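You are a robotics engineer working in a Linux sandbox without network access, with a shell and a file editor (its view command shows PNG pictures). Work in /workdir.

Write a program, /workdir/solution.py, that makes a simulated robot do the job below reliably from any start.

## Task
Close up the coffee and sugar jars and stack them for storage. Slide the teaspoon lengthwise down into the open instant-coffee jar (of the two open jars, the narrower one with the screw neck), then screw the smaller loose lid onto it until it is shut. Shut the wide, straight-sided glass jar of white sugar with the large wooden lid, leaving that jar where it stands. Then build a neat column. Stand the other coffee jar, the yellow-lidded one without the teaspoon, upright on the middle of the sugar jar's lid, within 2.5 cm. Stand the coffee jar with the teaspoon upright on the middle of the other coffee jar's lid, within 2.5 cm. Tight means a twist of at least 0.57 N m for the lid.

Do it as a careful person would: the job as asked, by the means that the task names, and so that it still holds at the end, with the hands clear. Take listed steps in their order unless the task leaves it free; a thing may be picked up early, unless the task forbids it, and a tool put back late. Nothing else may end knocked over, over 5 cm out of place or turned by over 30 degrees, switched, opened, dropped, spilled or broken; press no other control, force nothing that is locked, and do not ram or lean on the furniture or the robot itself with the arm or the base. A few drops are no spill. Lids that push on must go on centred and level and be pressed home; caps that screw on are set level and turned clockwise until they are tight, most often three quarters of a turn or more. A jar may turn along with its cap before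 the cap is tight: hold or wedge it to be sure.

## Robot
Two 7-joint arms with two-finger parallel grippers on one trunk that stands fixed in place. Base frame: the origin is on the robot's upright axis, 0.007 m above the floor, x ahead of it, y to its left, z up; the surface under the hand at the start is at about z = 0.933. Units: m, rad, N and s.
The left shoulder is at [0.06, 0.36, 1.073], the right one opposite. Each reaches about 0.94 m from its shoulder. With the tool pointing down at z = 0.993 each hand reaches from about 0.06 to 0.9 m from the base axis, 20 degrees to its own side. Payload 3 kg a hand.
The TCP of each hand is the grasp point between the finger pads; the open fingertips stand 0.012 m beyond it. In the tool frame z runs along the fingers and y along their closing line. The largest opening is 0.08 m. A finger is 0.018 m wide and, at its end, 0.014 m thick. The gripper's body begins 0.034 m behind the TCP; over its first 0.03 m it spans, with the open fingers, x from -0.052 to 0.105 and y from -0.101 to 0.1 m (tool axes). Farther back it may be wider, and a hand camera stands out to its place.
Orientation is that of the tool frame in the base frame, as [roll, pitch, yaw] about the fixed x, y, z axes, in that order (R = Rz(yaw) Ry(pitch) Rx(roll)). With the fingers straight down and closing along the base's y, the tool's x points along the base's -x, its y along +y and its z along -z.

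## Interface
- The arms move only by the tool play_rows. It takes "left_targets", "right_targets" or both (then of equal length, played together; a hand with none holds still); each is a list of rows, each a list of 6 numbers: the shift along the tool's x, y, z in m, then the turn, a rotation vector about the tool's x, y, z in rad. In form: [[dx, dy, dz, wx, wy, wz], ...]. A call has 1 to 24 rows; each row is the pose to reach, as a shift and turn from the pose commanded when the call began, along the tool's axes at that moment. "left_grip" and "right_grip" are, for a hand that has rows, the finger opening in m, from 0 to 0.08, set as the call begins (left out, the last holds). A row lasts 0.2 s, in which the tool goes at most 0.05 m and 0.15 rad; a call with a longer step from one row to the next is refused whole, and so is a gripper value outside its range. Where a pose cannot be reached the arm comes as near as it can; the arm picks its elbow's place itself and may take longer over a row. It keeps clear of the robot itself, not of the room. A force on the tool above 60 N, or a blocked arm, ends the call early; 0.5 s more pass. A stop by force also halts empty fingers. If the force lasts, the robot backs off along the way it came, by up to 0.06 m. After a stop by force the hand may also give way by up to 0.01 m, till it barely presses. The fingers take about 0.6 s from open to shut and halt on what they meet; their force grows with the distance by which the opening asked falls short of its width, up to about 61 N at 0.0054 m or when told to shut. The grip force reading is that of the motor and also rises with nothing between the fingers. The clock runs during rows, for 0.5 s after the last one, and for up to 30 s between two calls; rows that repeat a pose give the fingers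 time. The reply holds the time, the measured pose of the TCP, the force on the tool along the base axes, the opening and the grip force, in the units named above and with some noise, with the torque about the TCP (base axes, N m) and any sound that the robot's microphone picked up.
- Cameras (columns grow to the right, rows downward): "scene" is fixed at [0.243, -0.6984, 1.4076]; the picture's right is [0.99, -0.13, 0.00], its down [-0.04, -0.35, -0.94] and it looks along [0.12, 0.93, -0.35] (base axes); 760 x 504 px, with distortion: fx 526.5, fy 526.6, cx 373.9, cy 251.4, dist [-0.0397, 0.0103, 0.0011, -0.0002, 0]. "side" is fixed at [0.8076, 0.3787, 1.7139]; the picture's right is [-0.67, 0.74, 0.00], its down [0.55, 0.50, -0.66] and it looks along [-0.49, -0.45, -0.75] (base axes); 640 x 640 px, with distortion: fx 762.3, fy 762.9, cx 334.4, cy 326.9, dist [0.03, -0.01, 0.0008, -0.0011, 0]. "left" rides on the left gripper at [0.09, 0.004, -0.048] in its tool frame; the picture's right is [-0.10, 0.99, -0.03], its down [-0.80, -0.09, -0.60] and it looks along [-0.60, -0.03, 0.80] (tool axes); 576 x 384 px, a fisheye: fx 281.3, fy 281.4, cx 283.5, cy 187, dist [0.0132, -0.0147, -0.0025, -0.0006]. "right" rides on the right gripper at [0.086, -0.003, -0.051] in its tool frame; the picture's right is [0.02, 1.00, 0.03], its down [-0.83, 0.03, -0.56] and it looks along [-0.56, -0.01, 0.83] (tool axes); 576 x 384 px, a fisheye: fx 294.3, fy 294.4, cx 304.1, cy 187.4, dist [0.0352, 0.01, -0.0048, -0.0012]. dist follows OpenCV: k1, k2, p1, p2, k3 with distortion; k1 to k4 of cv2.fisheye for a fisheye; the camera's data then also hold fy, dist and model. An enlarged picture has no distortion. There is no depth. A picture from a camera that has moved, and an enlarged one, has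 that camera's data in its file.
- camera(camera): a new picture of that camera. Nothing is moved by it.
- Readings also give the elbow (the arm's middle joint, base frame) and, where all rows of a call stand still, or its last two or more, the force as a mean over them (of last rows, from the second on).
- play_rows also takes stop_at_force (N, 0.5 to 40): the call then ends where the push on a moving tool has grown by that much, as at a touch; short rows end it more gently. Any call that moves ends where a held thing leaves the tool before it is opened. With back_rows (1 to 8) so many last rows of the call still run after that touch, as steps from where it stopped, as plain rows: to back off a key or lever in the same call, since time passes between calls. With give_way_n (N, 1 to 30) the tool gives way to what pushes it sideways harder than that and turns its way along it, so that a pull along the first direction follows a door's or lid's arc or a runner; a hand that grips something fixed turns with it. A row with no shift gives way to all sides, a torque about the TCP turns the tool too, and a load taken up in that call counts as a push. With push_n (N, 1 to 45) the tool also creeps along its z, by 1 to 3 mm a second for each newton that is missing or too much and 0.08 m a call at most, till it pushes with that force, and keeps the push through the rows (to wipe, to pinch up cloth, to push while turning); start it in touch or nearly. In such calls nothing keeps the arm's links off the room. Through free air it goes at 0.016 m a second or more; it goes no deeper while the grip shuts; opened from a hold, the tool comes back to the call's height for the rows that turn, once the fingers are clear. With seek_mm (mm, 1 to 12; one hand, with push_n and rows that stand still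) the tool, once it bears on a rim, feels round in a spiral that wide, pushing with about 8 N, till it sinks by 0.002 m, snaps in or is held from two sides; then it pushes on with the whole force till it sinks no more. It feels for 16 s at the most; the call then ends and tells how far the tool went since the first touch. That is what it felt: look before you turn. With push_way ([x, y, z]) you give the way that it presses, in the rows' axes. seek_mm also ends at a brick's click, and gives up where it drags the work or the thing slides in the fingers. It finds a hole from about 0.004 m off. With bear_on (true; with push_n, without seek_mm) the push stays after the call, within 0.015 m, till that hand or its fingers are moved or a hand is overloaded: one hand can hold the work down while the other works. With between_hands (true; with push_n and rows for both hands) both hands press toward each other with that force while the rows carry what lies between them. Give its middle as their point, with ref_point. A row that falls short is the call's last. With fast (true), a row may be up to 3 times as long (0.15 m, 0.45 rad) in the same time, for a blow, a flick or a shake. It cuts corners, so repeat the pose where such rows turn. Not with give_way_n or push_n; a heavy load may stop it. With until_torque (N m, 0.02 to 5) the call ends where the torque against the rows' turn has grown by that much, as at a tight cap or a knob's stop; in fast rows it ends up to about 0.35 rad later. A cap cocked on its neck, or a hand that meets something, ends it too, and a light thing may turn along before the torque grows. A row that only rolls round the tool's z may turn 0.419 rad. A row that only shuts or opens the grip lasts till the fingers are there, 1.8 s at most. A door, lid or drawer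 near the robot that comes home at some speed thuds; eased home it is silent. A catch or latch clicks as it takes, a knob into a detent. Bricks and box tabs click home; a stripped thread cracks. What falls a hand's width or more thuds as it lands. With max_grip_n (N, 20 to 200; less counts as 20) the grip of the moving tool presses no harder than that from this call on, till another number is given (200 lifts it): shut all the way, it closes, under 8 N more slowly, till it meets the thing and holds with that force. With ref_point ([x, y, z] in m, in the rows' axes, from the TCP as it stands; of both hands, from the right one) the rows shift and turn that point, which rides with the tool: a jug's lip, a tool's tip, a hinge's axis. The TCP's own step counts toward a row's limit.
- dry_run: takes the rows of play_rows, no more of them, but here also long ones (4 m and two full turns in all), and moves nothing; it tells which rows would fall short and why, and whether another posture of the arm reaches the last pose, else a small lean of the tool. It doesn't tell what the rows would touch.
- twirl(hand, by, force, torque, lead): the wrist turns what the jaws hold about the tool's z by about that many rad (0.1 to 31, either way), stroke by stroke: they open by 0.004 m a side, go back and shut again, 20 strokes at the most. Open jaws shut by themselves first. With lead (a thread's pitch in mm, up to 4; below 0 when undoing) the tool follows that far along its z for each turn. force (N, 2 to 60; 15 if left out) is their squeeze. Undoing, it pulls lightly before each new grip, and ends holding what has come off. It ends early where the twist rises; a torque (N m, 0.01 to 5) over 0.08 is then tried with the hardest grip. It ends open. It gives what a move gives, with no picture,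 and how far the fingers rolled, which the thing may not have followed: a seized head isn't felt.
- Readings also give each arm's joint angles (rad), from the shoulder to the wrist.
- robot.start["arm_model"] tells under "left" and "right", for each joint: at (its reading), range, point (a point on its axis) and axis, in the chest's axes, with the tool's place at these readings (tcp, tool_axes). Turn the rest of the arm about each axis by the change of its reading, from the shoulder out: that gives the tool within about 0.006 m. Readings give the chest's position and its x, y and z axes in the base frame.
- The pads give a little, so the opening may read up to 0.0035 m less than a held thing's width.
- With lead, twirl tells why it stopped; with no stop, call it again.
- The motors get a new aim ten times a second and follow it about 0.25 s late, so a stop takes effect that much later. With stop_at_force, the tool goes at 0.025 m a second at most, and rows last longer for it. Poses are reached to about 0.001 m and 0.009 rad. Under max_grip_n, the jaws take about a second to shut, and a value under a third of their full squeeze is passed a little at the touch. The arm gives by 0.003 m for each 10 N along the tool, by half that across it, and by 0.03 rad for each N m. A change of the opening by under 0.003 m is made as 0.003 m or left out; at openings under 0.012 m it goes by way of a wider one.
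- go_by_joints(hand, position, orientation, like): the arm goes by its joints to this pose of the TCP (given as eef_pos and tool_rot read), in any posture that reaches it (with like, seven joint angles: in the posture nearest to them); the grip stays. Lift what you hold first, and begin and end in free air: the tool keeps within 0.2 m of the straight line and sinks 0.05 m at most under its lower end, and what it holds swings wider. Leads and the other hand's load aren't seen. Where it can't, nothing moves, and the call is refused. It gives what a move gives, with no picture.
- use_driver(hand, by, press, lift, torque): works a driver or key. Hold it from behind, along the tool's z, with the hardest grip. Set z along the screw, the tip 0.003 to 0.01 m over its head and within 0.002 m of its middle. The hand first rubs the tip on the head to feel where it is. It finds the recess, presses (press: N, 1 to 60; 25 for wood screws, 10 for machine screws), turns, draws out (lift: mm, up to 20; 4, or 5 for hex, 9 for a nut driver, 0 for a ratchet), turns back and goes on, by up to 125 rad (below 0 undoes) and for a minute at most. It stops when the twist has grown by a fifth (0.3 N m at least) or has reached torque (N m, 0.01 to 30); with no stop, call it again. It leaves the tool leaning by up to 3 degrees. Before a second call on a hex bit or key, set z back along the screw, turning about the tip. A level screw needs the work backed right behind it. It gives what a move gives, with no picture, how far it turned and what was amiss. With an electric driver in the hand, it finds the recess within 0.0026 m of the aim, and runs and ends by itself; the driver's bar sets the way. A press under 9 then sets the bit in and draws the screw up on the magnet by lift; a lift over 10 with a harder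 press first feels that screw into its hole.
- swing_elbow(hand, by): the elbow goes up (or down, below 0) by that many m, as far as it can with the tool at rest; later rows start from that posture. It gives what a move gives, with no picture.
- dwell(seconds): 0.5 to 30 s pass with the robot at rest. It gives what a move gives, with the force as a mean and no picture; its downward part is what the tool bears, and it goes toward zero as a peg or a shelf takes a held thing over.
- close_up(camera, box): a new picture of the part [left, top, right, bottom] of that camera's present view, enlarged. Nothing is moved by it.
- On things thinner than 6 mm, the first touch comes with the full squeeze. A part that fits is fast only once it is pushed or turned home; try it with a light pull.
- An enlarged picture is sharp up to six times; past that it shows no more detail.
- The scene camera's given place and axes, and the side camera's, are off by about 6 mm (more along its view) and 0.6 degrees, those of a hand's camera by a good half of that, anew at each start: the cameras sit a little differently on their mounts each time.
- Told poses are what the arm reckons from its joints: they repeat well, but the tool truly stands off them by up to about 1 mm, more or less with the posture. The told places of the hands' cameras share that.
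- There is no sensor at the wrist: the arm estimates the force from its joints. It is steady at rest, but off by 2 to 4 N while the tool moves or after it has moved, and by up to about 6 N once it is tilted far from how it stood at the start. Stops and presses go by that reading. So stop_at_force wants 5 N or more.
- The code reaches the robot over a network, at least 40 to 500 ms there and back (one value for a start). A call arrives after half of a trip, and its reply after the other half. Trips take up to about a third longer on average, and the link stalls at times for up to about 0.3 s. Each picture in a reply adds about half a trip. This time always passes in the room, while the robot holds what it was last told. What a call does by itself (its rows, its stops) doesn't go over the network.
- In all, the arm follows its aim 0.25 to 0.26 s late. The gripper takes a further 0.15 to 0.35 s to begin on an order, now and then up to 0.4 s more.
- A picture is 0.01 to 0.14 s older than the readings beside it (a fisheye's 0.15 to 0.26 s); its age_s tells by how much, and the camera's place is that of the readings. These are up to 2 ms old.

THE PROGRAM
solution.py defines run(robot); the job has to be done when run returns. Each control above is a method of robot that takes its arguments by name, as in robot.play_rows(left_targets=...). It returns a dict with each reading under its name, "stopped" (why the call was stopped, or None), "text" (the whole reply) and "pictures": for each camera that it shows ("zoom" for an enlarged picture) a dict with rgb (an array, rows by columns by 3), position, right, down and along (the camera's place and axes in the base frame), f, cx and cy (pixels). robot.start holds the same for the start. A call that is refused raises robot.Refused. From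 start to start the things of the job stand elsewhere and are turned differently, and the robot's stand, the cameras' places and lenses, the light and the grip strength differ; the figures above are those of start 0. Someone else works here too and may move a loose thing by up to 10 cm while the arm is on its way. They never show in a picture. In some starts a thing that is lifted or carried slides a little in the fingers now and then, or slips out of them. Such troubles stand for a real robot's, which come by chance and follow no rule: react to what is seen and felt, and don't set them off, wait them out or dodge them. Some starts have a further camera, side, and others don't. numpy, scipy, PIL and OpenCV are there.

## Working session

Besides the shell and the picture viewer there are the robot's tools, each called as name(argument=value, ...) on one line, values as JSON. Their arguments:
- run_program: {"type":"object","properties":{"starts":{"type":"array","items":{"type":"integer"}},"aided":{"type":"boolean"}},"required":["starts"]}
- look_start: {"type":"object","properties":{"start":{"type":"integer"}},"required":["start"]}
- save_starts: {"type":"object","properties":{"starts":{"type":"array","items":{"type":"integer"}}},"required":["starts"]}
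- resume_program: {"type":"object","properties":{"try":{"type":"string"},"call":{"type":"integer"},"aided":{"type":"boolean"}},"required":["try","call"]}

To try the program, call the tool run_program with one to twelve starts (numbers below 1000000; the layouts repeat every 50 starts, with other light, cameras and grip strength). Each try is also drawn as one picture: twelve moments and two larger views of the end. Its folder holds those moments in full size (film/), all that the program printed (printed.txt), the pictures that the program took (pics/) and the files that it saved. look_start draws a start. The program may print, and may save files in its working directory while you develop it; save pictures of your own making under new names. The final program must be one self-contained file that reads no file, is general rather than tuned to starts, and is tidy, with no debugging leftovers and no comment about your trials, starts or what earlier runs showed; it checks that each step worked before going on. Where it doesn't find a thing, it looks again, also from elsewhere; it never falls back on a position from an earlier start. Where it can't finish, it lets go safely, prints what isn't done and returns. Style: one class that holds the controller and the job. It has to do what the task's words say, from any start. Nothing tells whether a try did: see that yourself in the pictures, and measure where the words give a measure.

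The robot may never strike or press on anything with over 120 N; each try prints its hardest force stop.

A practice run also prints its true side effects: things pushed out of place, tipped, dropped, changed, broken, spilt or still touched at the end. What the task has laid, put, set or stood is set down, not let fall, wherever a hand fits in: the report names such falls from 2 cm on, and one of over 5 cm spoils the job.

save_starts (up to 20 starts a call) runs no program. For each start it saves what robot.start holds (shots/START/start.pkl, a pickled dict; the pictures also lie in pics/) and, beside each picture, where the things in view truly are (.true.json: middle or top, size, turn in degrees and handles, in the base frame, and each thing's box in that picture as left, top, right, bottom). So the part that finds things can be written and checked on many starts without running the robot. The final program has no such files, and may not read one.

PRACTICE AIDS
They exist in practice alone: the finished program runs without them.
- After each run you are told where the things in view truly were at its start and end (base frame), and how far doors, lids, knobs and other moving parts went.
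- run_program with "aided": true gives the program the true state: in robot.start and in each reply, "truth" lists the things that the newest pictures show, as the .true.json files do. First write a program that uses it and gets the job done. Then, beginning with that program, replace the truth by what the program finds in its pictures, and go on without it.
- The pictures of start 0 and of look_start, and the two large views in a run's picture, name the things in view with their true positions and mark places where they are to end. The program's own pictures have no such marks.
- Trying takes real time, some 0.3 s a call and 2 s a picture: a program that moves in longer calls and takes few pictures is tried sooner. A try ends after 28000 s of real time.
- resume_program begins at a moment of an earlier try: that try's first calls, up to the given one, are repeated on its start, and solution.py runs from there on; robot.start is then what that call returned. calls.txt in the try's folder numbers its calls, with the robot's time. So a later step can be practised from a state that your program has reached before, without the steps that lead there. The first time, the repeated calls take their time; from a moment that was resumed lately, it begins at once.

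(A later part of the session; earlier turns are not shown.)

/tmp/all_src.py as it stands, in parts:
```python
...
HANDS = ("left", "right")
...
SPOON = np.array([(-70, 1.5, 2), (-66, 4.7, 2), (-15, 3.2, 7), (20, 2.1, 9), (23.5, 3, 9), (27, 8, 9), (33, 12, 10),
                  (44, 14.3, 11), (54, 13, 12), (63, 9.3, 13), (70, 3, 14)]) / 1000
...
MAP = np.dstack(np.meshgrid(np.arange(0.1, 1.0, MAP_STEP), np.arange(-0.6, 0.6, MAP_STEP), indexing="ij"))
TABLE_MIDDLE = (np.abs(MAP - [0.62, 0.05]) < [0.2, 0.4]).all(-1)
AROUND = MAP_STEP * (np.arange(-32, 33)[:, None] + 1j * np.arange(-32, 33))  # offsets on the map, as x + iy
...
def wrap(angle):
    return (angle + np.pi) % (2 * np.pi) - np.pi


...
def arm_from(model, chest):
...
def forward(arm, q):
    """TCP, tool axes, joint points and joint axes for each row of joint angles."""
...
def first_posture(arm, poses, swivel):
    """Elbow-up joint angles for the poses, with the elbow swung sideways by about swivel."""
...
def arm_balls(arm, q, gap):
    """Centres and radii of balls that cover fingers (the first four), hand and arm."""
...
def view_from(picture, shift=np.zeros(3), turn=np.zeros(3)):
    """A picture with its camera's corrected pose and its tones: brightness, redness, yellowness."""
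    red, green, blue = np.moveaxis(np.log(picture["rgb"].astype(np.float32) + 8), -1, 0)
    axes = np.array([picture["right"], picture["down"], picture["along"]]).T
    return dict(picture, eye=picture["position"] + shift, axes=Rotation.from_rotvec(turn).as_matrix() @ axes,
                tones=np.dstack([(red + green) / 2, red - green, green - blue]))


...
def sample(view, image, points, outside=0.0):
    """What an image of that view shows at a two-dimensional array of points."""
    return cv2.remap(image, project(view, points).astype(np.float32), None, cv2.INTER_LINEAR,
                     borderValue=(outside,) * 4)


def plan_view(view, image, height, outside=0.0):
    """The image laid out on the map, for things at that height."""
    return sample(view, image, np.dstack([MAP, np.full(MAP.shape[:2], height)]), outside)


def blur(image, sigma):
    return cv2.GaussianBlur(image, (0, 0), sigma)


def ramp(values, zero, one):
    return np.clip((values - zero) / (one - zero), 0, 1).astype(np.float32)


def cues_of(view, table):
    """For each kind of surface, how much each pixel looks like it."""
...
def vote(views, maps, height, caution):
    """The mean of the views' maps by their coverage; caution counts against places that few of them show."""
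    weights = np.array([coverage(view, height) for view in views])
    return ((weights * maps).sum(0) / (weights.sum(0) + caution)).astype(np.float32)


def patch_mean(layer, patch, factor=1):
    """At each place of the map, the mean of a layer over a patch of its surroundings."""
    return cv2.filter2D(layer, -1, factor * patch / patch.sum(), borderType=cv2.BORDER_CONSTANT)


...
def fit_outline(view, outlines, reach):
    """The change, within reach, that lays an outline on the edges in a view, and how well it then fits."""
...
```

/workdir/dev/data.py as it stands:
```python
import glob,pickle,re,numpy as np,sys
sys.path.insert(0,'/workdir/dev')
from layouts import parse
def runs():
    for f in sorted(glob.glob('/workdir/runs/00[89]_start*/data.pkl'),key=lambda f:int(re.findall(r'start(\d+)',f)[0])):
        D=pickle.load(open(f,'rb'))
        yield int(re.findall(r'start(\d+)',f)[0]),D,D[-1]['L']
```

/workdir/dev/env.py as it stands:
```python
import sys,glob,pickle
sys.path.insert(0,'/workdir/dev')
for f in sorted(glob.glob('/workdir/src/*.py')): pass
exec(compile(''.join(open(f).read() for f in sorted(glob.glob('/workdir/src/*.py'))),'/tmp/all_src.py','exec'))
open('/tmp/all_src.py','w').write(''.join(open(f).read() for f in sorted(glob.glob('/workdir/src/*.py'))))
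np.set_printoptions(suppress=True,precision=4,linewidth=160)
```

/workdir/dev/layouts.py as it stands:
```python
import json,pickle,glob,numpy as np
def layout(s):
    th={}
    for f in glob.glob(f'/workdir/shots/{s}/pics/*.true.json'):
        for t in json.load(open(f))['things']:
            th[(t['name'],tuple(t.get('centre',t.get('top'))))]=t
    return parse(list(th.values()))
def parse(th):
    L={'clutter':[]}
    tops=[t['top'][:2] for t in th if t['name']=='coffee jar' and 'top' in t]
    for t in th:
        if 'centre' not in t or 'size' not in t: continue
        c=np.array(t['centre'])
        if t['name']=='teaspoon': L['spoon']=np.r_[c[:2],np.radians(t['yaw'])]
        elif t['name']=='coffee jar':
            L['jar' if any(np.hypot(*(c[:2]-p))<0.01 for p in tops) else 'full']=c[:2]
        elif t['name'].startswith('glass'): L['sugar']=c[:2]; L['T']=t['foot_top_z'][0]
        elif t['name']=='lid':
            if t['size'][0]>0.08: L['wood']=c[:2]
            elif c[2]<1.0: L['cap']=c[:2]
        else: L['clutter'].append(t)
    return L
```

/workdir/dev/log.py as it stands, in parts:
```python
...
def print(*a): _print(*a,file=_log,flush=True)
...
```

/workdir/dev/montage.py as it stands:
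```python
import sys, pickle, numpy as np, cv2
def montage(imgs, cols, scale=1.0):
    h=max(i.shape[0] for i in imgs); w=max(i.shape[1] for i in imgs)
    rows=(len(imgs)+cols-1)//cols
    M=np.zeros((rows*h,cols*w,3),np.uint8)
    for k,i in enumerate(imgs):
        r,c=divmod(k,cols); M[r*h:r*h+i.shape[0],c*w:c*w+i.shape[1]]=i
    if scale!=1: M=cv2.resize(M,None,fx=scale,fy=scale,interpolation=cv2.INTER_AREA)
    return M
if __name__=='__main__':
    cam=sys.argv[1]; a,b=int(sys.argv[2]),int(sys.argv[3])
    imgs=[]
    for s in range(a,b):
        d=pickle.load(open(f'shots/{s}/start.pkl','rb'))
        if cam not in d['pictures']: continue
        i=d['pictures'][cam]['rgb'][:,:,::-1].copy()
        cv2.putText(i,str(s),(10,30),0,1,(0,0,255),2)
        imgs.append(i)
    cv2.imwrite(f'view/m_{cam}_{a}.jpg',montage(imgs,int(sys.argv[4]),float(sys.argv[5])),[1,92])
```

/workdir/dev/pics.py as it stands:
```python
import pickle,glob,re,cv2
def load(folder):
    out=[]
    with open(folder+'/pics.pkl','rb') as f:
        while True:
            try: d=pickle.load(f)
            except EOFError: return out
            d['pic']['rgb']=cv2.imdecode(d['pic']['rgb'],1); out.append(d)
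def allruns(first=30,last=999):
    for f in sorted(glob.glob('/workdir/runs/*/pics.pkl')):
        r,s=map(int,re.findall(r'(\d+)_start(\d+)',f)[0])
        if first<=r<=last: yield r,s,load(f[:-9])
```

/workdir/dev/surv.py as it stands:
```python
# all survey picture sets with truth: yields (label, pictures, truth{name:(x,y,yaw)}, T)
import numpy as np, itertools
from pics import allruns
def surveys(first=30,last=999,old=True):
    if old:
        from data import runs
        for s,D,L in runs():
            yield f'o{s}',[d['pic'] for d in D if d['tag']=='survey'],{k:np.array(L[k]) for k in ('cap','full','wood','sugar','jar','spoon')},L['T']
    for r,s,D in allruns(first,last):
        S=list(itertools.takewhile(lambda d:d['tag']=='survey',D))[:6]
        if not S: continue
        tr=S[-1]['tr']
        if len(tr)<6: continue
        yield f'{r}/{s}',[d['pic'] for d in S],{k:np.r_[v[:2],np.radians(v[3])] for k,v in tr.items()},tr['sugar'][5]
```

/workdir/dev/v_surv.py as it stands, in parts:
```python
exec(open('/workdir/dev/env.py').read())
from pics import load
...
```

View /workdir/view/a.jpg

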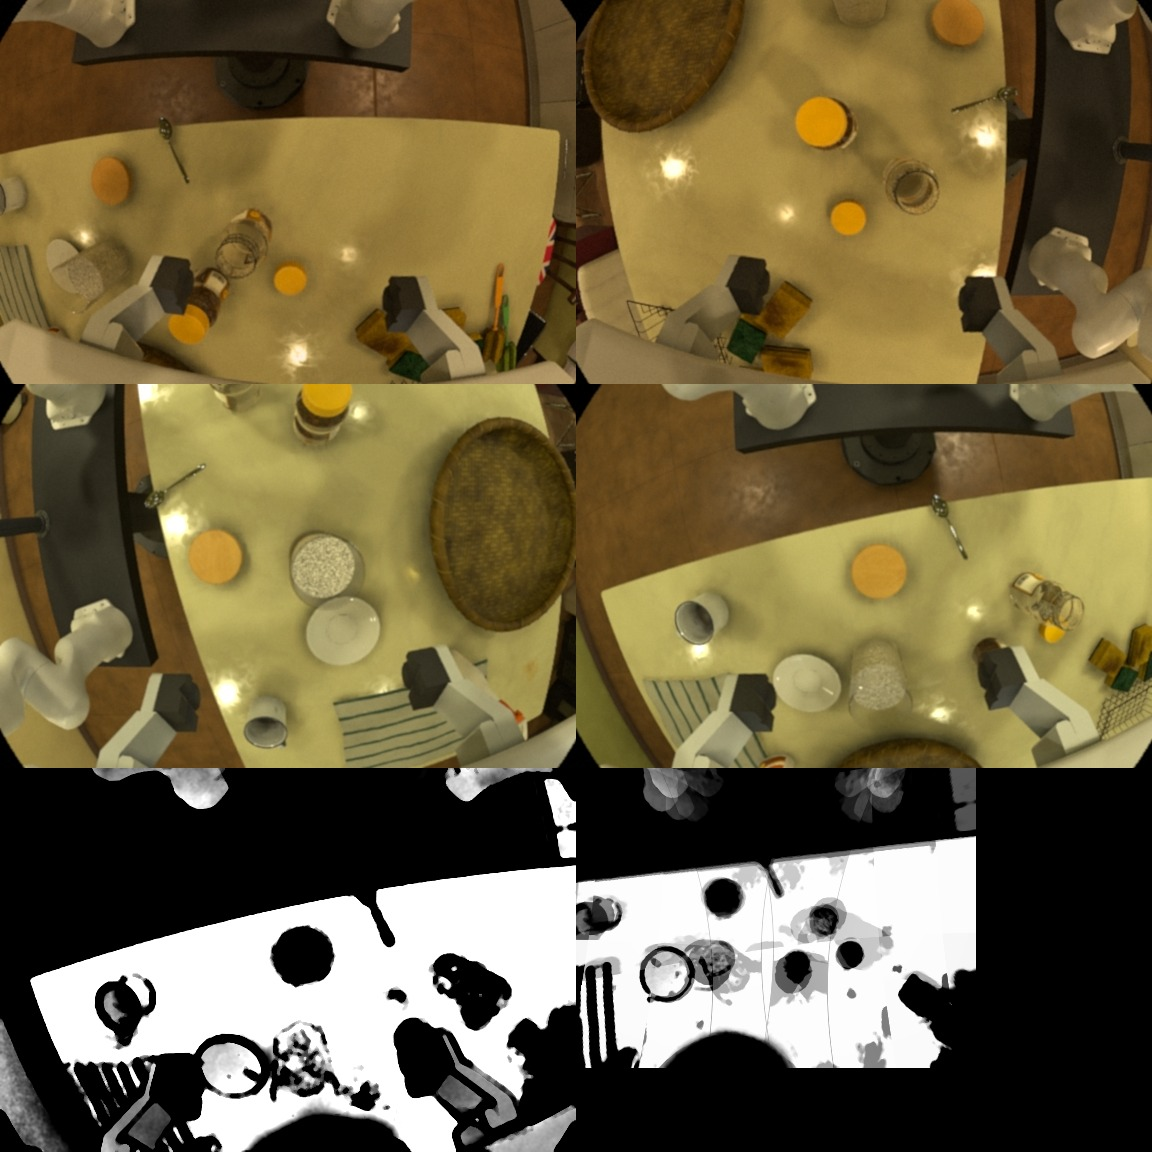

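```bash
cd /workdir && cat > dev/v_sp3.py <<'EOF'
exec(open('/workdir/dev/env.py').read())
from pics import allruns
from data import runs
from montage import montage
ims=[]
def strip(v,foot,yaw,res=0.0005):
    a,b=np.meshgrid(np.arange(-0.085,0.085,res),np.arange(-0.025,0.025,res))
    f=(a+1j*b)*np.exp(1j*yaw)
    return sample(v,v['rgb'],foot+np.dstack([f.real,f.imag,np.interp(a,SPOON[:,0],SPOON[:,2])]))[:,:,::-1].copy()
S=[]
for s,D,L in runs():
    for d in D:
        if d['tag']=='spoon': S.append((s,view_from(d['pic']),np.r_[L['spoon'][:2],L['T']],L['spoon'][2]))
for r,s,D in allruns():
    for d in [d for d in D if d['name']=='spoon' and d['tag']!='survey'][:1]:
        S.append((s,view_from(d['pic'],*(d['mount'][d['pic']['hand']].reshape(2,3)@d['pic']['tool'].T)),d['things']['spoon'],d['yaw']))
for s,v,foot,yaw in S:
    c,q=fit_outline(v,partial(spoon_outlines,foot,yaw),(0.014,)*3)
    im=strip(v,foot+[*c[:2],0],yaw+c[2]/0.07)
    for a,h,_ in SPOON:
        for sg in(1,-1): cv2.circle(im,(int((a+.085)/.0005),int((sg*h+.025)/.0005)),1,(0,0,255),-1)
    cv2.putText(im,f'{s} {q:.2f}',(2,14),0,0.5,(255,0,0),1); ims.append(im)
cv2.imwrite('view/a.jpg',montage(ims,3),[1,92])
EOF
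python3 dev/v_sp3.py
```

```text
(no output)
```

View /workdir/view/a.jpg

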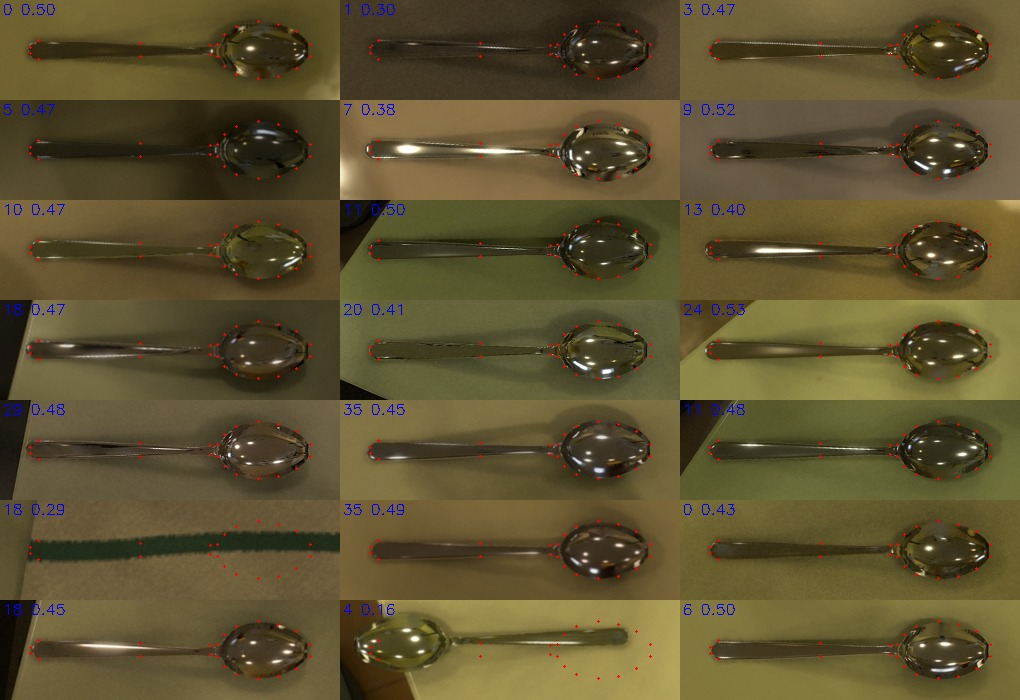

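```bash
cd /workdir && cat > dev/t_spoon2.py <<'EOF'
exec(open('/workdir/dev/env.py').read())
from surv import surveys
def grain(view,height):
    ax,ay=np.gradient(plan_view(view, blur(view["tones"][..., 0], 1.0), height))
    return (ax+1j*ay)**2/(ax**2+ay**2+0.015**2)
def smooth_of(view,table):
    sharp=blur(view["tones"][..., 0], 0.6)
    rough = cv2.medianBlur(blur(np.abs(sharp - blur(sharp, 1.5)), 1.0), 5)
    m=plan_view(view,rough,table,np.nan)[TABLE_MIDDLE]
    return ramp(rough-np.nanpercentile(m,25),0.022,0.008)
def like(bare,smooth,G,var):
    bare=ramp(bare,0.15,0.7); smooth=ramp(smooth,0.15,0.7); yaws=np.radians(np.arange(0,360,8)); maps=[]
    for yaw in yaws:
        z=AROUND*np.exp(-1j*yaw); along,across=z.real,z.imag
        stem=(along>-0.065)&(along<0.015)
        e=np.hypot((along-0.046)/0.024,across/0.0143)
        B=bare if var==0 else smooth
        m=(1-patch_mean(B,stem&(abs(across)<0.004)))*(1-patch_mean(B,(e<1.05)&(abs(across)>0.007)))
        for sg in(1,-1): m=m*patch_mean(bare,(abs(along+0.022)<0.028)&(abs(sg*across-0.018)<0.005))
        if var<=1: m=m*(0.2+0.8*patch_mean(B,(along>0.08)&(along<0.09)&(abs(across)<0.01)))*(0.4+0.6*patch_mean(B,(along<-0.08)&(along>-0.09)&(abs(across)<0.01)))
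        if var>=2:
            n=np.exp(-2j*(np.angle(z-0.046)+yaw)); band=abs(e-1)<0.22; n=n-n[band].mean()
            m=m*np.maximum(0,patch_mean(G.real,band,n.real)-patch_mean(G.imag,band,n.imag))
        if var==3: m=m*np.maximum(0,patch_mean((G*np.exp(-2j*yaw)).real.astype(np.float32),stem&(abs(across)<0.007)))
        maps.append(m)
    return np.max(maps,0),yaws[np.argmax(maps,0)]
for lab,P,tr,T in surveys():
    V=[view_from(p) for p in P]; C=[cues_of(v,T) for v in V]
    bare=vote(V,[plan_view(v,c['table'],T+0.005) for v,c in zip(V,C)],T,0.01)
    smooth=vote(V,[plan_view(v,smooth_of(v,T),T+0.005) for v in V],T,0.01)
    g=np.array([grain(v,T+0.008) for v in V]); G=vote(V,g.real,T,0.01)+1j*vote(V,g.imag,T,0.01)
    out=[]
    for var in range(4):
        m,yaw=like(bare,smooth,G,var)
        d=np.linalg.norm(MAP-tr['spoon'][:2],axis=-1)
        i=np.unravel_index(np.argmax(m*(d<0.04)),m.shape); f=np.unravel_index(np.argmax(m*(d>0.06)),m.shape)
        out.append(f'{d[i]*1000:2.0f}mm {np.degrees(wrap(yaw[i]-tr["spoon"][2])):3.0f}d {m[i]:.2f}/{m[f]:.2f}')
    print('%6s'%lab,' | '.join(out))
EOF
python3 dev/t_spoon2.py
```

```text
    o0  4mm  -1d 0.91/0.30 |  4mm  -1d 0.85/0.28 |  4mm  -1d 0.41/0.11 | 38mm -49d 0.00/0.02
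    o1  4mm  -2d 0.84/0.36 |  0mm  -2d 0.79/0.37 |  0mm  -2d 0.42/0.12 | 20mm -178d 0.00/0.05
    o3  5mm  -3d 0.97/0.37 |  5mm  -3d 0.93/0.43 |  2mm  -3d 0.41/0.14 | 29mm -43d 0.00/0.04
    o5  4mm   3d 0.74/0.27 |  4mm   3d 0.73/0.26 |  7mm   3d 0.33/0.07 | 33mm  67d 0.01/0.03
    o7  4mm   1d 0.89/0.36 |  4mm   1d 0.87/0.32 |  5mm   1d 0.37/0.09 | 27mm  41d 0.00/0.02
    o9  3mm   1d 0.98/0.41 |  5mm   1d 0.97/0.41 |  1mm   1d 0.46/0.20 | 25mm  33d 0.00/0.01
   o10  5mm  -2d 0.95/0.27 |  5mm  -2d 0.93/0.25 |  5mm  -2d 0.40/0.09 | 32mm  38d 0.00/0.03
   o11 10mm  -4d 0.46/0.28 |  6mm   4d 0.84/0.27 |  2mm   4d 0.53/0.10 | 29mm  44d 0.01/0.02
   o13  1mm   5d 0.99/0.46 |  2mm   5d 0.96/0.29 |  2mm   5d 0.48/0.10 | 26mm -35d 0.00/0.04
   o18  6mm   0d 0.26/0.39 |  4mm   0d 0.61/0.32 |  2mm   0d 0.23/0.16 | 23mm  32d 0.00/0.02
   o20  9mm   3d 0.52/0.32 |  9mm   3d 0.52/0.28 |  9mm   3d 0.25/0.11 | 39mm -53d 0.00/0.03
   o24  9mm  -8d 0.50/0.30 |  9mm  -8d 0.48/0.19 |  4mm   0d 0.52/0.07 | 28mm  32d 0.01/0.02
   o29  2mm   0d 0.34/0.33 |  8mm   0d 0.64/0.24 |  1mm   0d 0.40/0.08 | 38mm -48d 0.01/0.01
   o35  4mm   1d 0.96/0.41 |  6mm   1d 0.94/0.32 |  4mm   1d 0.46/0.10 | 24mm  41d 0.00/0.04
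 30/11 15mm  -4d 0.47/0.28 |  3mm   4d 0.64/0.23 |  9mm  -4d 0.52/0.09 | 29mm  28d 0.01/0.02
 30/18  4mm   8d 0.34/0.54 |  8mm   0d 0.77/0.48 |  7mm   0d 0.21/0.17 | 30mm  32d 0.00/0.02
 30/35  2mm   1d 0.94/0.28 |  5mm   1d 0.92/0.22 |  6mm   1d 0.43/0.11 | 30mm  41d 0.00/0.03
  31/0  4mm  -1d 0.92/0.37 |  4mm  -1d 0.89/0.35 |  4mm  -1d 0.38/0.08 | 39mm -49d 0.00/0.03
 31/18  5mm   0d 0.34/0.49 |  7mm   0d 0.79/0.49 |  5mm   0d 0.22/0.18 | 23mm  24d 0.00/0.03
  31/4  8mm   3d 0.17/0.39 |  6mm  -5d 0.75/0.31 |  4mm  -5d 0.20/0.16 | 33mm  35d 0.00/0.02
  31/6  4mm  -1d 0.90/0.48 |  1mm  -1d 0.86/0.30 |  1mm  -1d 0.45/0.09 | 37mm -57d 0.01/0.03
```

```bash
cd /workdir && sed -n '/^213 /,/^226 /p' runs/031_start18/log.txt | cut -c1-230; grep -h "felt\|column\|located\|gate\|hover\|there" runs/031_start{0,6,18}/log.txt | grep -v "^[0-9]" | tr -s ' ' | tr '\n' ';' | cut -c1-4500
```

```text
213 368s play_r l [ 0.3008 -0.184   1.2376] h150 t-28 F[ 0.8 -0.8  0. ] Tz 0.19 g 0.0495  
214 372s go_by_ r [ 0.4197 -0.2535  1.2366] h330 t-28 F[-0.1 -0.6  1.4] Tz 0.13 g 0.08  
215 374s play_r r [ 0.4197 -0.2533  1.2367] h330 t-28 F[ 0.5 -0.7  0.8] Tz 0.1 g 0.0499  
216 377s play_r l [ 0.2997 -0.1847  1.0311] h150 t-28 F[0.  0.1 0.7] Tz 0.12 g 0.0495 | r [ 0.4196 -0.2528  1.0313] h330 t-28 F[-0.9  0.   0.7] Tz 0.27 g 0.0499  
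217 378s dwell   
218 0s close_   
    fit wood [-1.1 -0.4  0.9] q 0.56
  there? 218 wood True [-1.1 -0.4  0.9] q 0.56 true err -0.1 -0.7 -0.0
219 381s play_r l [ 0.2998 -0.184   0.9613] h150 t-28 F[-0.8 -0.8 -0.2] Tz 0.21 g 0.0495 | r [ 0.4223 -0.2513  0.9793] h329 t-24 F[-8.   8.9 49.9] Tz -0.68 g 0.0499  
220 384s play_r l [ 0.3167 -0.1948  0.9618] h150 t-28 F[-2.4 -1.1 -0.3] Tz 0.06 g 0.0499 | r [ 0.4074 -0.2426  0.9738] h329 t-26 F[ 5.2  1.6 32.9] Tz 0.04 g 0.0507  
  moved 220 wood [ 6. -5.  2.] yaw 6 tilt 2 hands [0.05, 0.06]
      ~ wood [ 0.366 -0.223  0.951] yaw -83 tilt 2 z [0.935 0.966] in l [-45.   1.  36.] in r [-31.   4.  41.]
Trouble 220 while shutting the sugar jar: the wooden lid is not between the hands
221 386s play_r l [ 0.3179 -0.1952  1.0217] h150 t-28 F[-0.6 -0.2  0.2] Tz 0.12 g 0.0495  
      ~ wood [ 0.366 -0.224  0.952] yaw -83 tilt 4 z [0.935 0.969] in l [-17.  -1.  88.] in r [-31.   4.  41.]
222 388s play_r r [ 0.4017 -0.2433  1.0209] h330 t-28 F[-0.3 -1.1 -1.5] Tz -0.01 g 0.0499  
  moved 222 wood [-4.  1. -3.] yaw 0 tilt 0 hands [0.09, 0.08]
      ~ wood [ 0.362 -0.223  0.949] yaw -83 tilt 0 z [0.937 0.962] in l [-12.  -2.  88.] in r [-6.  2. 84.]
223 390s play_r l [ 0.3177 -0.1945  1.2372] h150 t-28 F[-1.2 -0.9  0.3] Tz 0.02 g 0.0495 | r [ 0.4017 -0.2435  1.2375] h330 t-28 F[-0.2 -1.2 -0.6] Tz -0.16 g 0.0499  
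  plan look at the table: best 0.73 ok 96/96 cpu 29
  plan park an arm: best 0.58 ok 4/4 cpu 29
224 393s go_by_ l [0.36   0.4995 1.3871] h209 t0 F[-0.6  0.   0.6] Tz 0.04 g 0.0495  
225 395s go_by_ r [ 0.3571 -0.008   1.2552] h360 t10 F[-0.6 -0.6 -2. ] Tz -0.02 g 0.0499  
226 396s dwell   
 located spoon 0.1 -0.5 0.0 yaw 0.3; there? 34 spoon True [-1.6 1.4 -0.4] q 0.47 true err 0.1 -0.5 0.0 yaw 0.3; felt [-0.0003] True table err before -0.0 after -0.3; located jar 0.2 -0.6 -0.3; there? 72 jar True [-0.3 0.7 0.3] q 0.56 true err 0.2 -0.6 -0.3; hover True; located cap 0.3 -0.8 -0.6; there? 92 cap True [-1.1 1.3 -0.2] q 0.68 true err 0.3 -0.8 -0.6; located jar -0.0 -0.4 -0.4; there? 108 jar False [-8. 1.2 -1.1] q 0.37 true err -0.0 -0.4 -0.4; hover False; located sugar -0.3 -0.8 -0.4; located wood -0.0 -1.3 0.1; there? 182 wood True [0.4 0.4 1.1] q 0.50 true err -0.0 -1.3 0.1; located wood -0.5 -0.4 -0.6; located full 0.0 -0.7 0.0; there? 229 full True [ 0.4 0.9 -0.5] q 0.71 true err 0.0 -0.7 0.0; plan leave the column: best 3.20 ok 8/12 cpu 20; plan leave the column: best 3.20 ok 7/12 cpu 20; column True 0.4 0.0 -1.6; plan leave the column: best 3.20 ok 6/12 cpu 21; plan leave the column: best 3.20 ok 7/12 cpu 21; located full 0.4 -0.0 -1.6; plan leave the column: best 3.20 ok 7/12 cpu 22; located jar 0.1 1.1 0.1; there? 269 jar True [ 0.2 -2. -0.7] q 0.71 true err 0.1 1.1 0.1; plan leave the column: best 4.10 ok 6/12 cpu 25; plan leave the column: best 4.11 ok 5/12 cpu 25; column True -0.3 -0.5 -0.1; plan leave the column: best 3.19 ok 5/12 cpu 26; located spoon -0.6 0.4 -3.7 yaw 0.3; there? 38 spoon True [ 0.3 -1.4 -0.2] q 0.43 true err -0.6 0.4 -3.7 yaw 0.3; felt [0.0038] True table err before -3.7 after -0.4; located jar -0.0 -0.3 -0.0; there? 80 jar True [-0.3 0.1 0.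 ] q 0.57 true err -0.0 -0.3 -0.0; hover True; located cap 0.5 0.1 -0.0; there? 103 cap True [-0.3 1.6 -0.7] q 0.77 true err 0.5 0.1 -0.0; located jar 0.1 -0.1 0.0; there? 119 jar True [-0.1 0.4 0.3] q 0.41 true err 0.1 -0.1 0.0; hover True; located sugar 0.4 -0.0 -0.1; located wood 0.1 0.2 0.1; located wood 0.2 0.2 0.1; there? 202 wood True [ 0. -0.3 -0.2] q 0.76 true err 0.2 0.2 0.1; located wood -0.3 0.7 -0.0; located sugar 0.1 0.1 -0.1; located wood -0.5 0.7 0.1; located sugar 0.1 0.1 -0.1; located wood -0.4 0.6 0.2; located sugar 0.0 0.2 -0.1; located wood -0.5 0.6 0.3; located sugar -0.0 0.2 -0.2; located wood -0.5 0.7 0.4; located spoon 1.0 0.1 3.0 yaw -0.1; there? 36 spoon True [ 0. 0.9 -0.4] q 0.45 true err 1.0 0.1 3.0 yaw -0.1; felt [-0.0029] True table err before 3.0 after 0.5; located jar 0.1 0.5 0.5; there? 76 jar True [-0.4 -0.5 0.3] q 0.55 true err 0.1 0.5 0.5; hover True; located cap -0.3 0.2 -0.1; there? 94 cap True [-0.2 0.3 0. ] q 0.76 true err -0.3 0.2 -0.1; located jar 0.2 0.2 0.2; there? 108 jar True [ 1.3 -1.1 -1.1] q 0.34 true err 0.2 0.2 0.2; hover True; located sugar -0.7 0.4 0.2; located wood -0.6 -0.7 0.2; located wood -0.7 -0.6 0.2; there? 196 wood True [-1.1 0. 0.4] q 0.74 true err -0.7 -0.6 0.2; located wood -0.1 -0.7 -0.0; there? 218 wood True [-1.1 -0.4 0.9] q 0.56 true err -0.1 -0.7 -0.0; located sugar -0.3 0.4 0.2; gate refused [ 0.0029 -0.004 ]; gate refused [ 0.0025 -0.004 ]; located wood 0.8 0.1 -0.0; there? 277 wood True [-3.1 0. 0.5] q 0.58 true err 0.8 0.1 -0.0; located wood 0.3 -0.1 1.2; located full 0.7 -0.3 0.5; there? 326 full True [-1.8 -0.7 -0.3] q 0.74 true err 0.7 -0.3 0.5; plan leave the column: best 3.20 ok 6/12 cpu 42; plan leave the column: best 3.20 ok 5/12 cpu 43; column True -1.0 0.2 0.2; plan leave the column: best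 3.19 ok 6/12 cpu 43; plan leave the column: best 3.19 ok 5/12 cpu 44; located full -1.0 0.2 0.2; plan leave the column: best 3.19 ok 5/12 cpu 45; located jar -0.2 -0.2 0.6; there? 368 jar True [ 0.5 0.5 -0.9] q 0.71 true err -0.2 -0.2 0.6; plan leave the column: best 3.20 ok 7/12 cpu 47; plan leave the column: best 3.19 ok 5/12 cpu 48; column True -0.1 -0.3 0.8; plan leave the column: best 3.10 ok 5/12 cpu 48;
```

```bash
cd /workdir && cat > /tmp/t.py <<'EOF'
exec(open('/workdir/dev/env.py').read())
st=pickle.load(open('shots/6/start.pkl','rb')); chest=np.array(st['chest position'])
A={h:arm_from(st['arm_model'][h],chest) for h in HANDS}
ql=np.array([[0.5634,0.002,0.7055,1.7698,-0.23,0.927,0.4928]])
cl,r=arm_balls(A['left'],ql,0.05)
for sw in(0,-.7,.7):
    qr,m=first_posture(A['right'],np.array([[0.36,-0.5,1.397,np.radians(151),0]]),np.array([sw]))
    cr,_=arm_balls(A['right'],qr,0.08)
    d=np.linalg.norm(cl[0][:,None]-cr[0][None],axis=-1)-r[:,None]-r
    print(qr,d.min(),np.unravel_index(d.argmin(),d.shape))
print(forward(A['left'],ql)[2], A['right']['points'][:3])
print([(k,p['position']) for k,p in st['pictures'].items()])
print(cl[0].round(3).tolist())
EOF
python3 /tmp/t.py; sed -n '217,222p' runs/031_start6/calls.txt | cut -c1-300; ls runs/031_start6 runs/031_start6/film
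```

```text
[[-0.4373 -0.5194  0.0001  1.7205  0.0002  1.9402  0.0691]] 0.09037505627240744 (np.int64(20), np.int64(27))
[[ 0.3014 -0.6011 -0.4022  1.7098 -0.244   1.9834  0.3707]] 0.15891137657311724 (np.int64(20), np.int64(27))
[[-1.1706 -0.5999  0.3999  1.7098  0.2423  1.9828 -0.2301]] 0.011232966987819476 (np.int64(32), np.int64(27))
[[[ 0.06    0.3601  1.0731]
  [ 0.06    0.3601  1.0731]
  [ 0.0605  0.3598  1.3891]
  [ 0.0851  0.281   1.389 ]
  [ 0.2018 -0.0939  1.3934]
  [ 0.2018 -0.0939  1.3934]
  [ 0.2462 -0.2116  1.3353]]] [[ 0.06   -0.3599  1.0731]
 [ 0.06   -0.3599  1.0731]
 [-0.0251 -0.3814  1.3767]]
[('scene', array([-0.0758,  0.0092,  1.5189])), ('right', array([ 0.362 , -0.1742,  1.4058])), ('left', array([0.2935, 0.1641, 1.4818])), ('side', array([ 0.2013, -0.6425,  1.6433]))]
[[0.301, -0.228, 1.245], [0.3, -0.215, 1.266], [0.253, -0.268, 1.245], [0.24, -0.265, 1.266], [0.197, -0.28, 1.296], [0.218, -0.262, 1.296], [0.239, -0.245, 1.296], [0.259, -0.227, 1.296], [0.28, -0.21, 1.296], [0.301, -0.193, 1.296], [0.322, -0.175, 1.296], [0.195, -0.265, 1.32], [0.223, -0.242, 1.32], [0.251, -0.218, 1.32], [0.28, -0.194, 1.32], [0.308, -0.17, 1.32], [0.28, -0.252, 1.321], [0.205, -0.162, 1.261], [0.222, -0.183, 1.299], [0.294, -0.16, 1.351], [0.187, -0.25, 1.351], [0.237, -0.201, 1.362], [0.225, -0.186, 1.397], [0.213, -0.172, 1.432], [0.201, -0.158, 1.468], [0.06, 0.36, 1.231], [0.06, 0.36, 1.326], [0.085, 0.281, 1.389], [0.202, -0.094, 1.393], [0.144, 0.093, 1.433], [0.123, 0.159, 1.447], [0.106, 0.215, 1.459], [0.145, -0.109, 1.38], [0.258, -0.079, 1.407], [0.116, -0.015, 1.4], [0.229, 0.014, 1.427]]
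217 430.8 s go_by_joints
218 432.3 s go_by_joints
219 436.9 s go_by_joints
220 438.1 s dwell
221 438.3 s close_up
222 441.9 s go_by_joints
runs/031_start6:
calls.txt
film
film.png
log.txt
pics
pics.pkl
printed.txt
solution.py

runs/031_start6/film:
00_0s.png
01_22s.png
02_49s.png
03_90s.png
04_115s.png
05_146s.png
06_188s.png
07_236s.png
08_297s.png
09_416s.png
10_519s.png
11_628s.png
```

View /workdir/runs/031_start6/film.png

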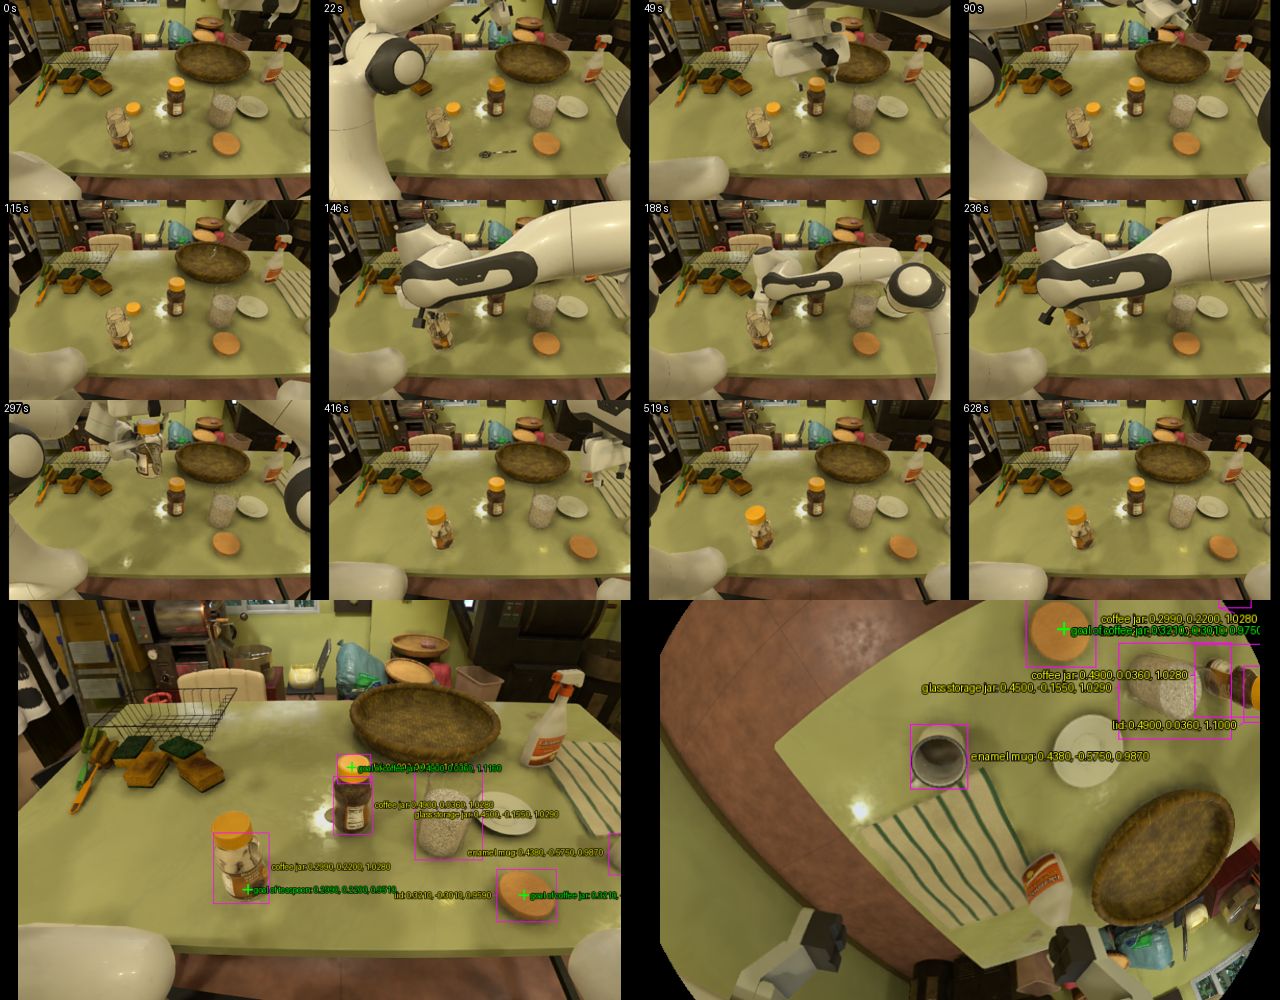

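```bash
cd /workdir && cat > dev/v_tags.py <<'EOF'
exec(open('/workdir/dev/env.py').read())
from pics import load
from montage import montage
ims=[]; tags=sys.argv[1].split(','); cols=int(sys.argv[2]); H=int(sys.argv[3])
for f in sys.argv[4:]:
    for d in load(f):
        if d['tag'] in tags or f"{d['tag']}:{d['name']}" in tags or str(d['n']) in tags:
            im=d['pic']['rgb'][:,:,::-1]
            if im.shape[1]>im.shape[0]*1.2 and H>0: im=im[:,96:480]
            im=cv2.resize(im,None,fx=abs(H)/im.shape[0],fy=abs(H)/im.shape[0],interpolation=cv2.INTER_AREA)
            cv2.putText(im,f"{f.split('start')[1]} {d['n']} {d['tag'][:7]}",(2,14),0,0.5,(255,0,0),1); ims.append(im)
cv2.imwrite('view/a.jpg',montage(ims,cols),[1,90])
EOF
python3 dev/v_tags.py given,offer,taken,still_there:jar,stowed 4 290 runs/031_start0 runs/031_start18
```

```text
(no output)
```

View /workdir/view/a.jpg

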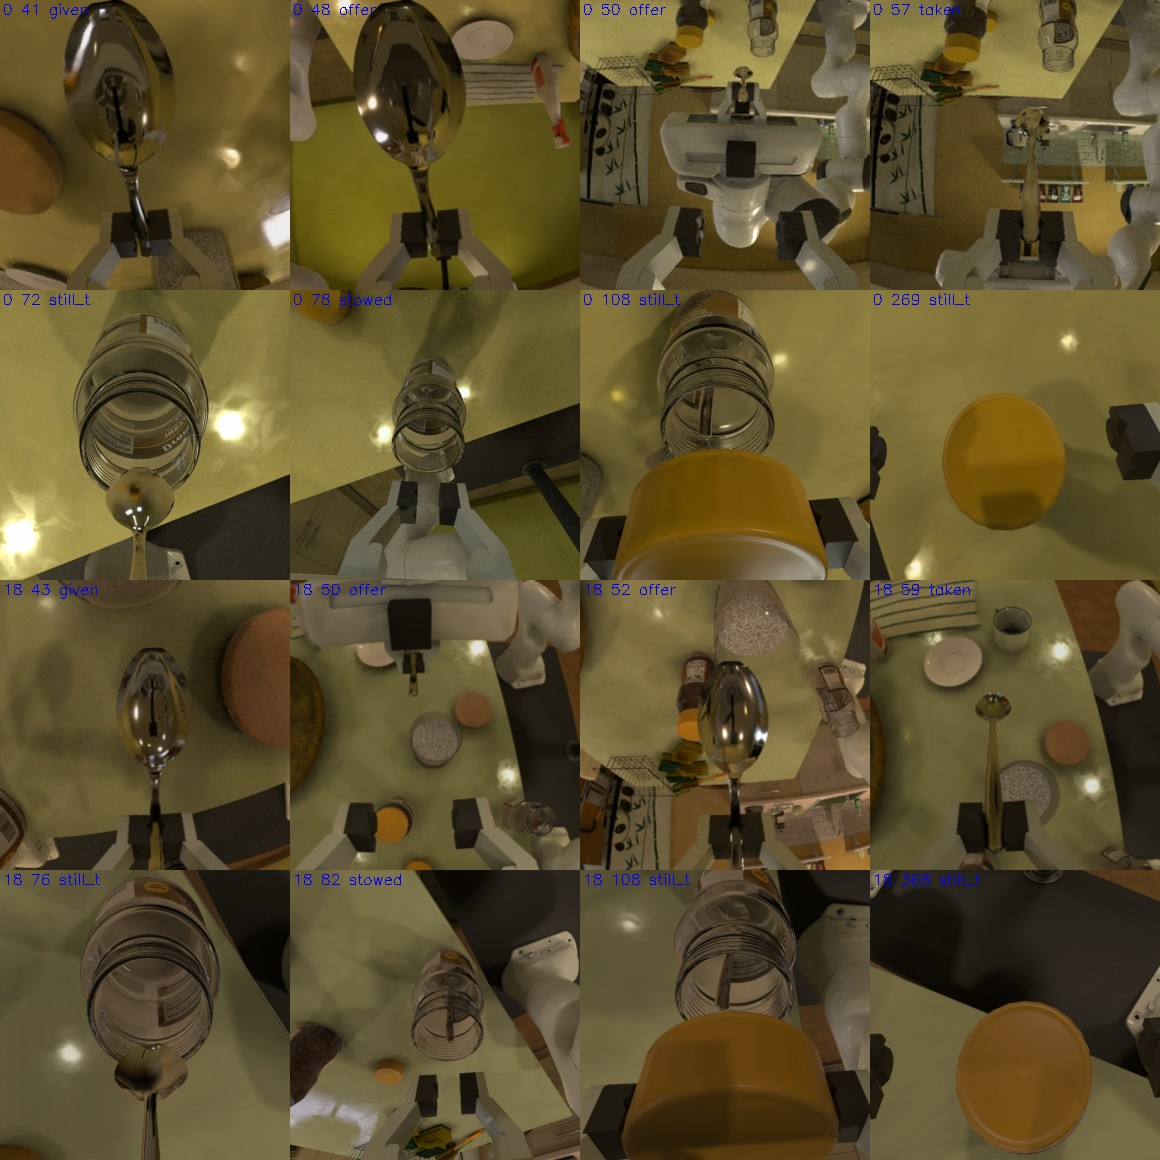

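```bash
cd /workdir && sed -n '/^108 /,/^133 /p' runs/031_start18/log.txt | grep -v "~ spoon\|dwell" | cut -c1-135; grep -h "~ cap" runs/031_start{0,6}/log.txt | grep -o "z \[1.[01].*" | awk '!s[$0]++' | head -24
```

```text
108 0s close_   
    fit jar [ 1.3 -1.1 -1.1] q 0.34
  there? 108 jar True [ 1.3 -1.1 -1.1] q 0.34 true err 0.2 0.2 0.2
   hover True
109 174s play_r l [0.2177 0.176  1.1239] h264 t0 F[-1.6 -0.4  0.9] Tz 0.16 g 0.064  
      ~ cap [0.218 0.177 1.12 ] yaw 84 tilt 0 z [1.107 1.133] in l [-1. -0.  4.]
110 176s play_r l [0.2174 0.176  1.1167] h264 t0 F[-0.3  0.3  0.6] Tz 0.05 g 0.064 STOP stopped in row 6 (left hand): the force on the 
      ~ cap [0.218 0.177 1.113] yaw 84 tilt 0 z [1.1   1.126] in l [-1. -0.  4.]
112 178s play_r l [0.2175 0.1759 1.1164] h264 t0 F[ 0.3  0.6 12.9] Tz 0.04 g 0.064  
      ~ cap [0.218 0.177 1.112] yaw 84 tilt 1 z [1.099 1.126] in l [-1. -0.  4.]
114 180s play_r l [0.2175 0.1759 1.1183] h264 t-0 F[-0.3  0.8  0.3] Tz 0.05 g 0.064  
      ~ cap [0.218 0.177 1.115] yaw 84 tilt 0 z [1.101 1.128] in l [-1. -0.  3.]
115 181s play_r l [0.2167 0.176  1.1183] h264 t0 F[-0.3  0.5  0.8] Tz 0.01 g 0.064  
      ~ cap [0.217 0.177 1.115] yaw 84 tilt 0 z [1.101 1.128] in l [-1. -0.  3.]
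116 182s play_r l [0.2169 0.1759 1.1165] h264 t0 F[-1.1  0.   1. ] Tz 0.04 g 0.064 STOP stopped in row 4 (left hand): the force on the 
      ~ cap [0.217 0.177 1.113] yaw 84 tilt 0 z [1.099 1.126] in l [-1.  0.  4.]
118 184s play_r l [0.2169 0.1752 1.1159] h264 t1 F[-2.2  0.7 12.5] Tz 0.01 g 0.064  
      ~ jar [0.217 0.175 1.018] yaw -81 tilt 0 z [0.937 1.1  ] in l [-1.  0. 98.]
      ~ cap [0.217 0.176 1.112] yaw 84 tilt 1 z [1.099 1.126] in l [-1. -0.  4.]
120 187s play_r l [0.2168 0.1757 1.1183] h264 t-0 F[-2.1  0.1 -0.2] Tz 0.03 g 0.064  
      ~ jar [0.217 0.176 1.018] yaw -81 tilt 0 z [0.937 1.1  ] in l [ -0.  -0. 100.]
      ~ cap [0.217 0.177 1.115] yaw 84 tilt 0 z [1.101 1.128] in l [-1. -0.  3.]
121 188s play_r l [0.2171 0.1748 1.1183] h264 t0 F[-2.1  0.1 -0.1] Tz 0.04 g 0.064  
      ~ cap [0.217 0.176 1.114] yaw 84 tilt 0 z [1.101 1.128] in l [-1.  0.  4.]
122 190s play_r l [0.2163 0.1746 1.0973] h264 t-0 F[-1.3 -0.7 -0.5] Tz 0.09 g 0.064 STOP stopped in row 10 (left hand): the force on th
      ~ jar [0.216 0.175 1.018] yaw -81 tilt 0 z [0.937 1.1  ] in l [-0.  0. 79.]
      ~ cap [0.217 0.176 1.093] yaw 84 tilt 0 z [1.08  1.107] in l [-1. -1.  4.]
123 191s play_r l [0.2161 0.1741 1.0972] h264 t-0 F[-2.7 -0.9  7.3] Tz 0.08 g 0.064  
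      ~ cap [0.217 0.175 1.093] yaw 84 tilt 0 z [1.08  1.107] in l [-1. -1.  4.]
124 195s play_r l [0.2158 0.1746 1.0959] h155 t0 F[-1.8  1.5  8.2] Tz 0.09 g 0.064  
      ~ jar [0.217 0.174 1.018] yaw -81 tilt 0 z [0.937 1.1  ] in l [-1. -0. 78.]
      ~ cap [0.217 0.174 1.092] yaw -25 tilt 0 z [1.079 1.106] in l [-1. -0.  4.]
125 200s play_r l [0.2171 0.1749 1.0946] h47 t-0 F[0.3 1.  8. ] Tz 0.22 g 0.064  
      ~ jar [0.217 0.174 1.018] yaw -83 tilt 0 z [0.937 1.1  ] in l [-1.  1. 77.]
      ~ cap [0.217 0.174 1.091] yaw -133 tilt 0 z [1.078 1.104] in l [-1.  1.  4.]
126 201s play_r l [0.2171 0.1749 1.0946] h47 t-0 F[-0.7  0.1  1.1] Tz 0.2 g 0.064  
127 202s play_r l [0.2162 0.1747 1.0948] h47 t-0 F[-1.2 -0.3  0.4] Tz 0.18 g 0.069  
128 203s play_r l [0.2162 0.1747 1.0947] h47 t-0 F[-1.2 -0.3  0.4] Tz 0.18 g 0.08  
129 206s play_r l [0.2167 0.1746 1.0943] h159 t-0 F[-1.   0.1 -0.1] Tz 0.05 g 0.08  
130 210s play_r l [0.2164 0.1742 1.0946] h264 t-0 F[-0.8 -0.5 -0.7] Tz 0.11 g 0.08  
131 211s play_r l [0.2165 0.1745 1.0946] h264 t-0 F[-0.5 -0.3 -0.8] Tz 0.11 g 0.0655  
132 212s play_r l [0.2166 0.1744 1.0945] h264 t-0 F[-1.1  0.9  7.4] Tz 0.11 g 0.0655  
133 217s play_r l [0.2166 0.1739 1.0937] h156 t0 F[-1.3 -0.8 11.3] Tz 0.2 g 0.0655  
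z [1.003 1.029] in l [ 1. -0.  0.]
z [1.142 1.169] in l [1. 1. 1.]
z [1.142 1.169] in l [ 0.  0. -0.]
z [1.106 1.132] in l [0. 0. 0.]
z [1.076 1.103] in l [1. 0. 1.]
z [1.075 1.101] in l [1. 1. 0.]
z [1.074 1.1  ] in l [ 1. -0.  0.]
z [1.073 1.099] in l [-1.  0.  1.]
z [1.073 1.099] in l [-0. -0.  1.]
z [1.093 1.119] in l [-1. -0.  1.]
z [1.099 1.125] in l [-1. -0.  1.]
z [1.073 1.1  ] in l [-1.  0.  1.]
z [1.073 1.099] in l [-2. -0.  2.]
z [1.094 1.12 ] in l [-1.  0.  5.]
z [1.017 1.043] in r [-0.  0.  2.]
z [1.163 1.189] in r [ 0. -0.  1.]
z [1.155 1.181] in r [-0. -0.  2.]
z [1.119 1.145] in r [-0. -0.  2.]
z [1.09  1.116] in r [-0. -0.  2.]
z [1.089 1.115] in r [0. 0. 1.]
z [1.088 1.114] in r [ 0. -0.  1.]
z [1.087 1.113] in r [1. 1. 3.]
z [1.087 1.113] in r [ 1. -0.  2.]
z [1.087 1.114] in r [ 1. -0.  3.]
```

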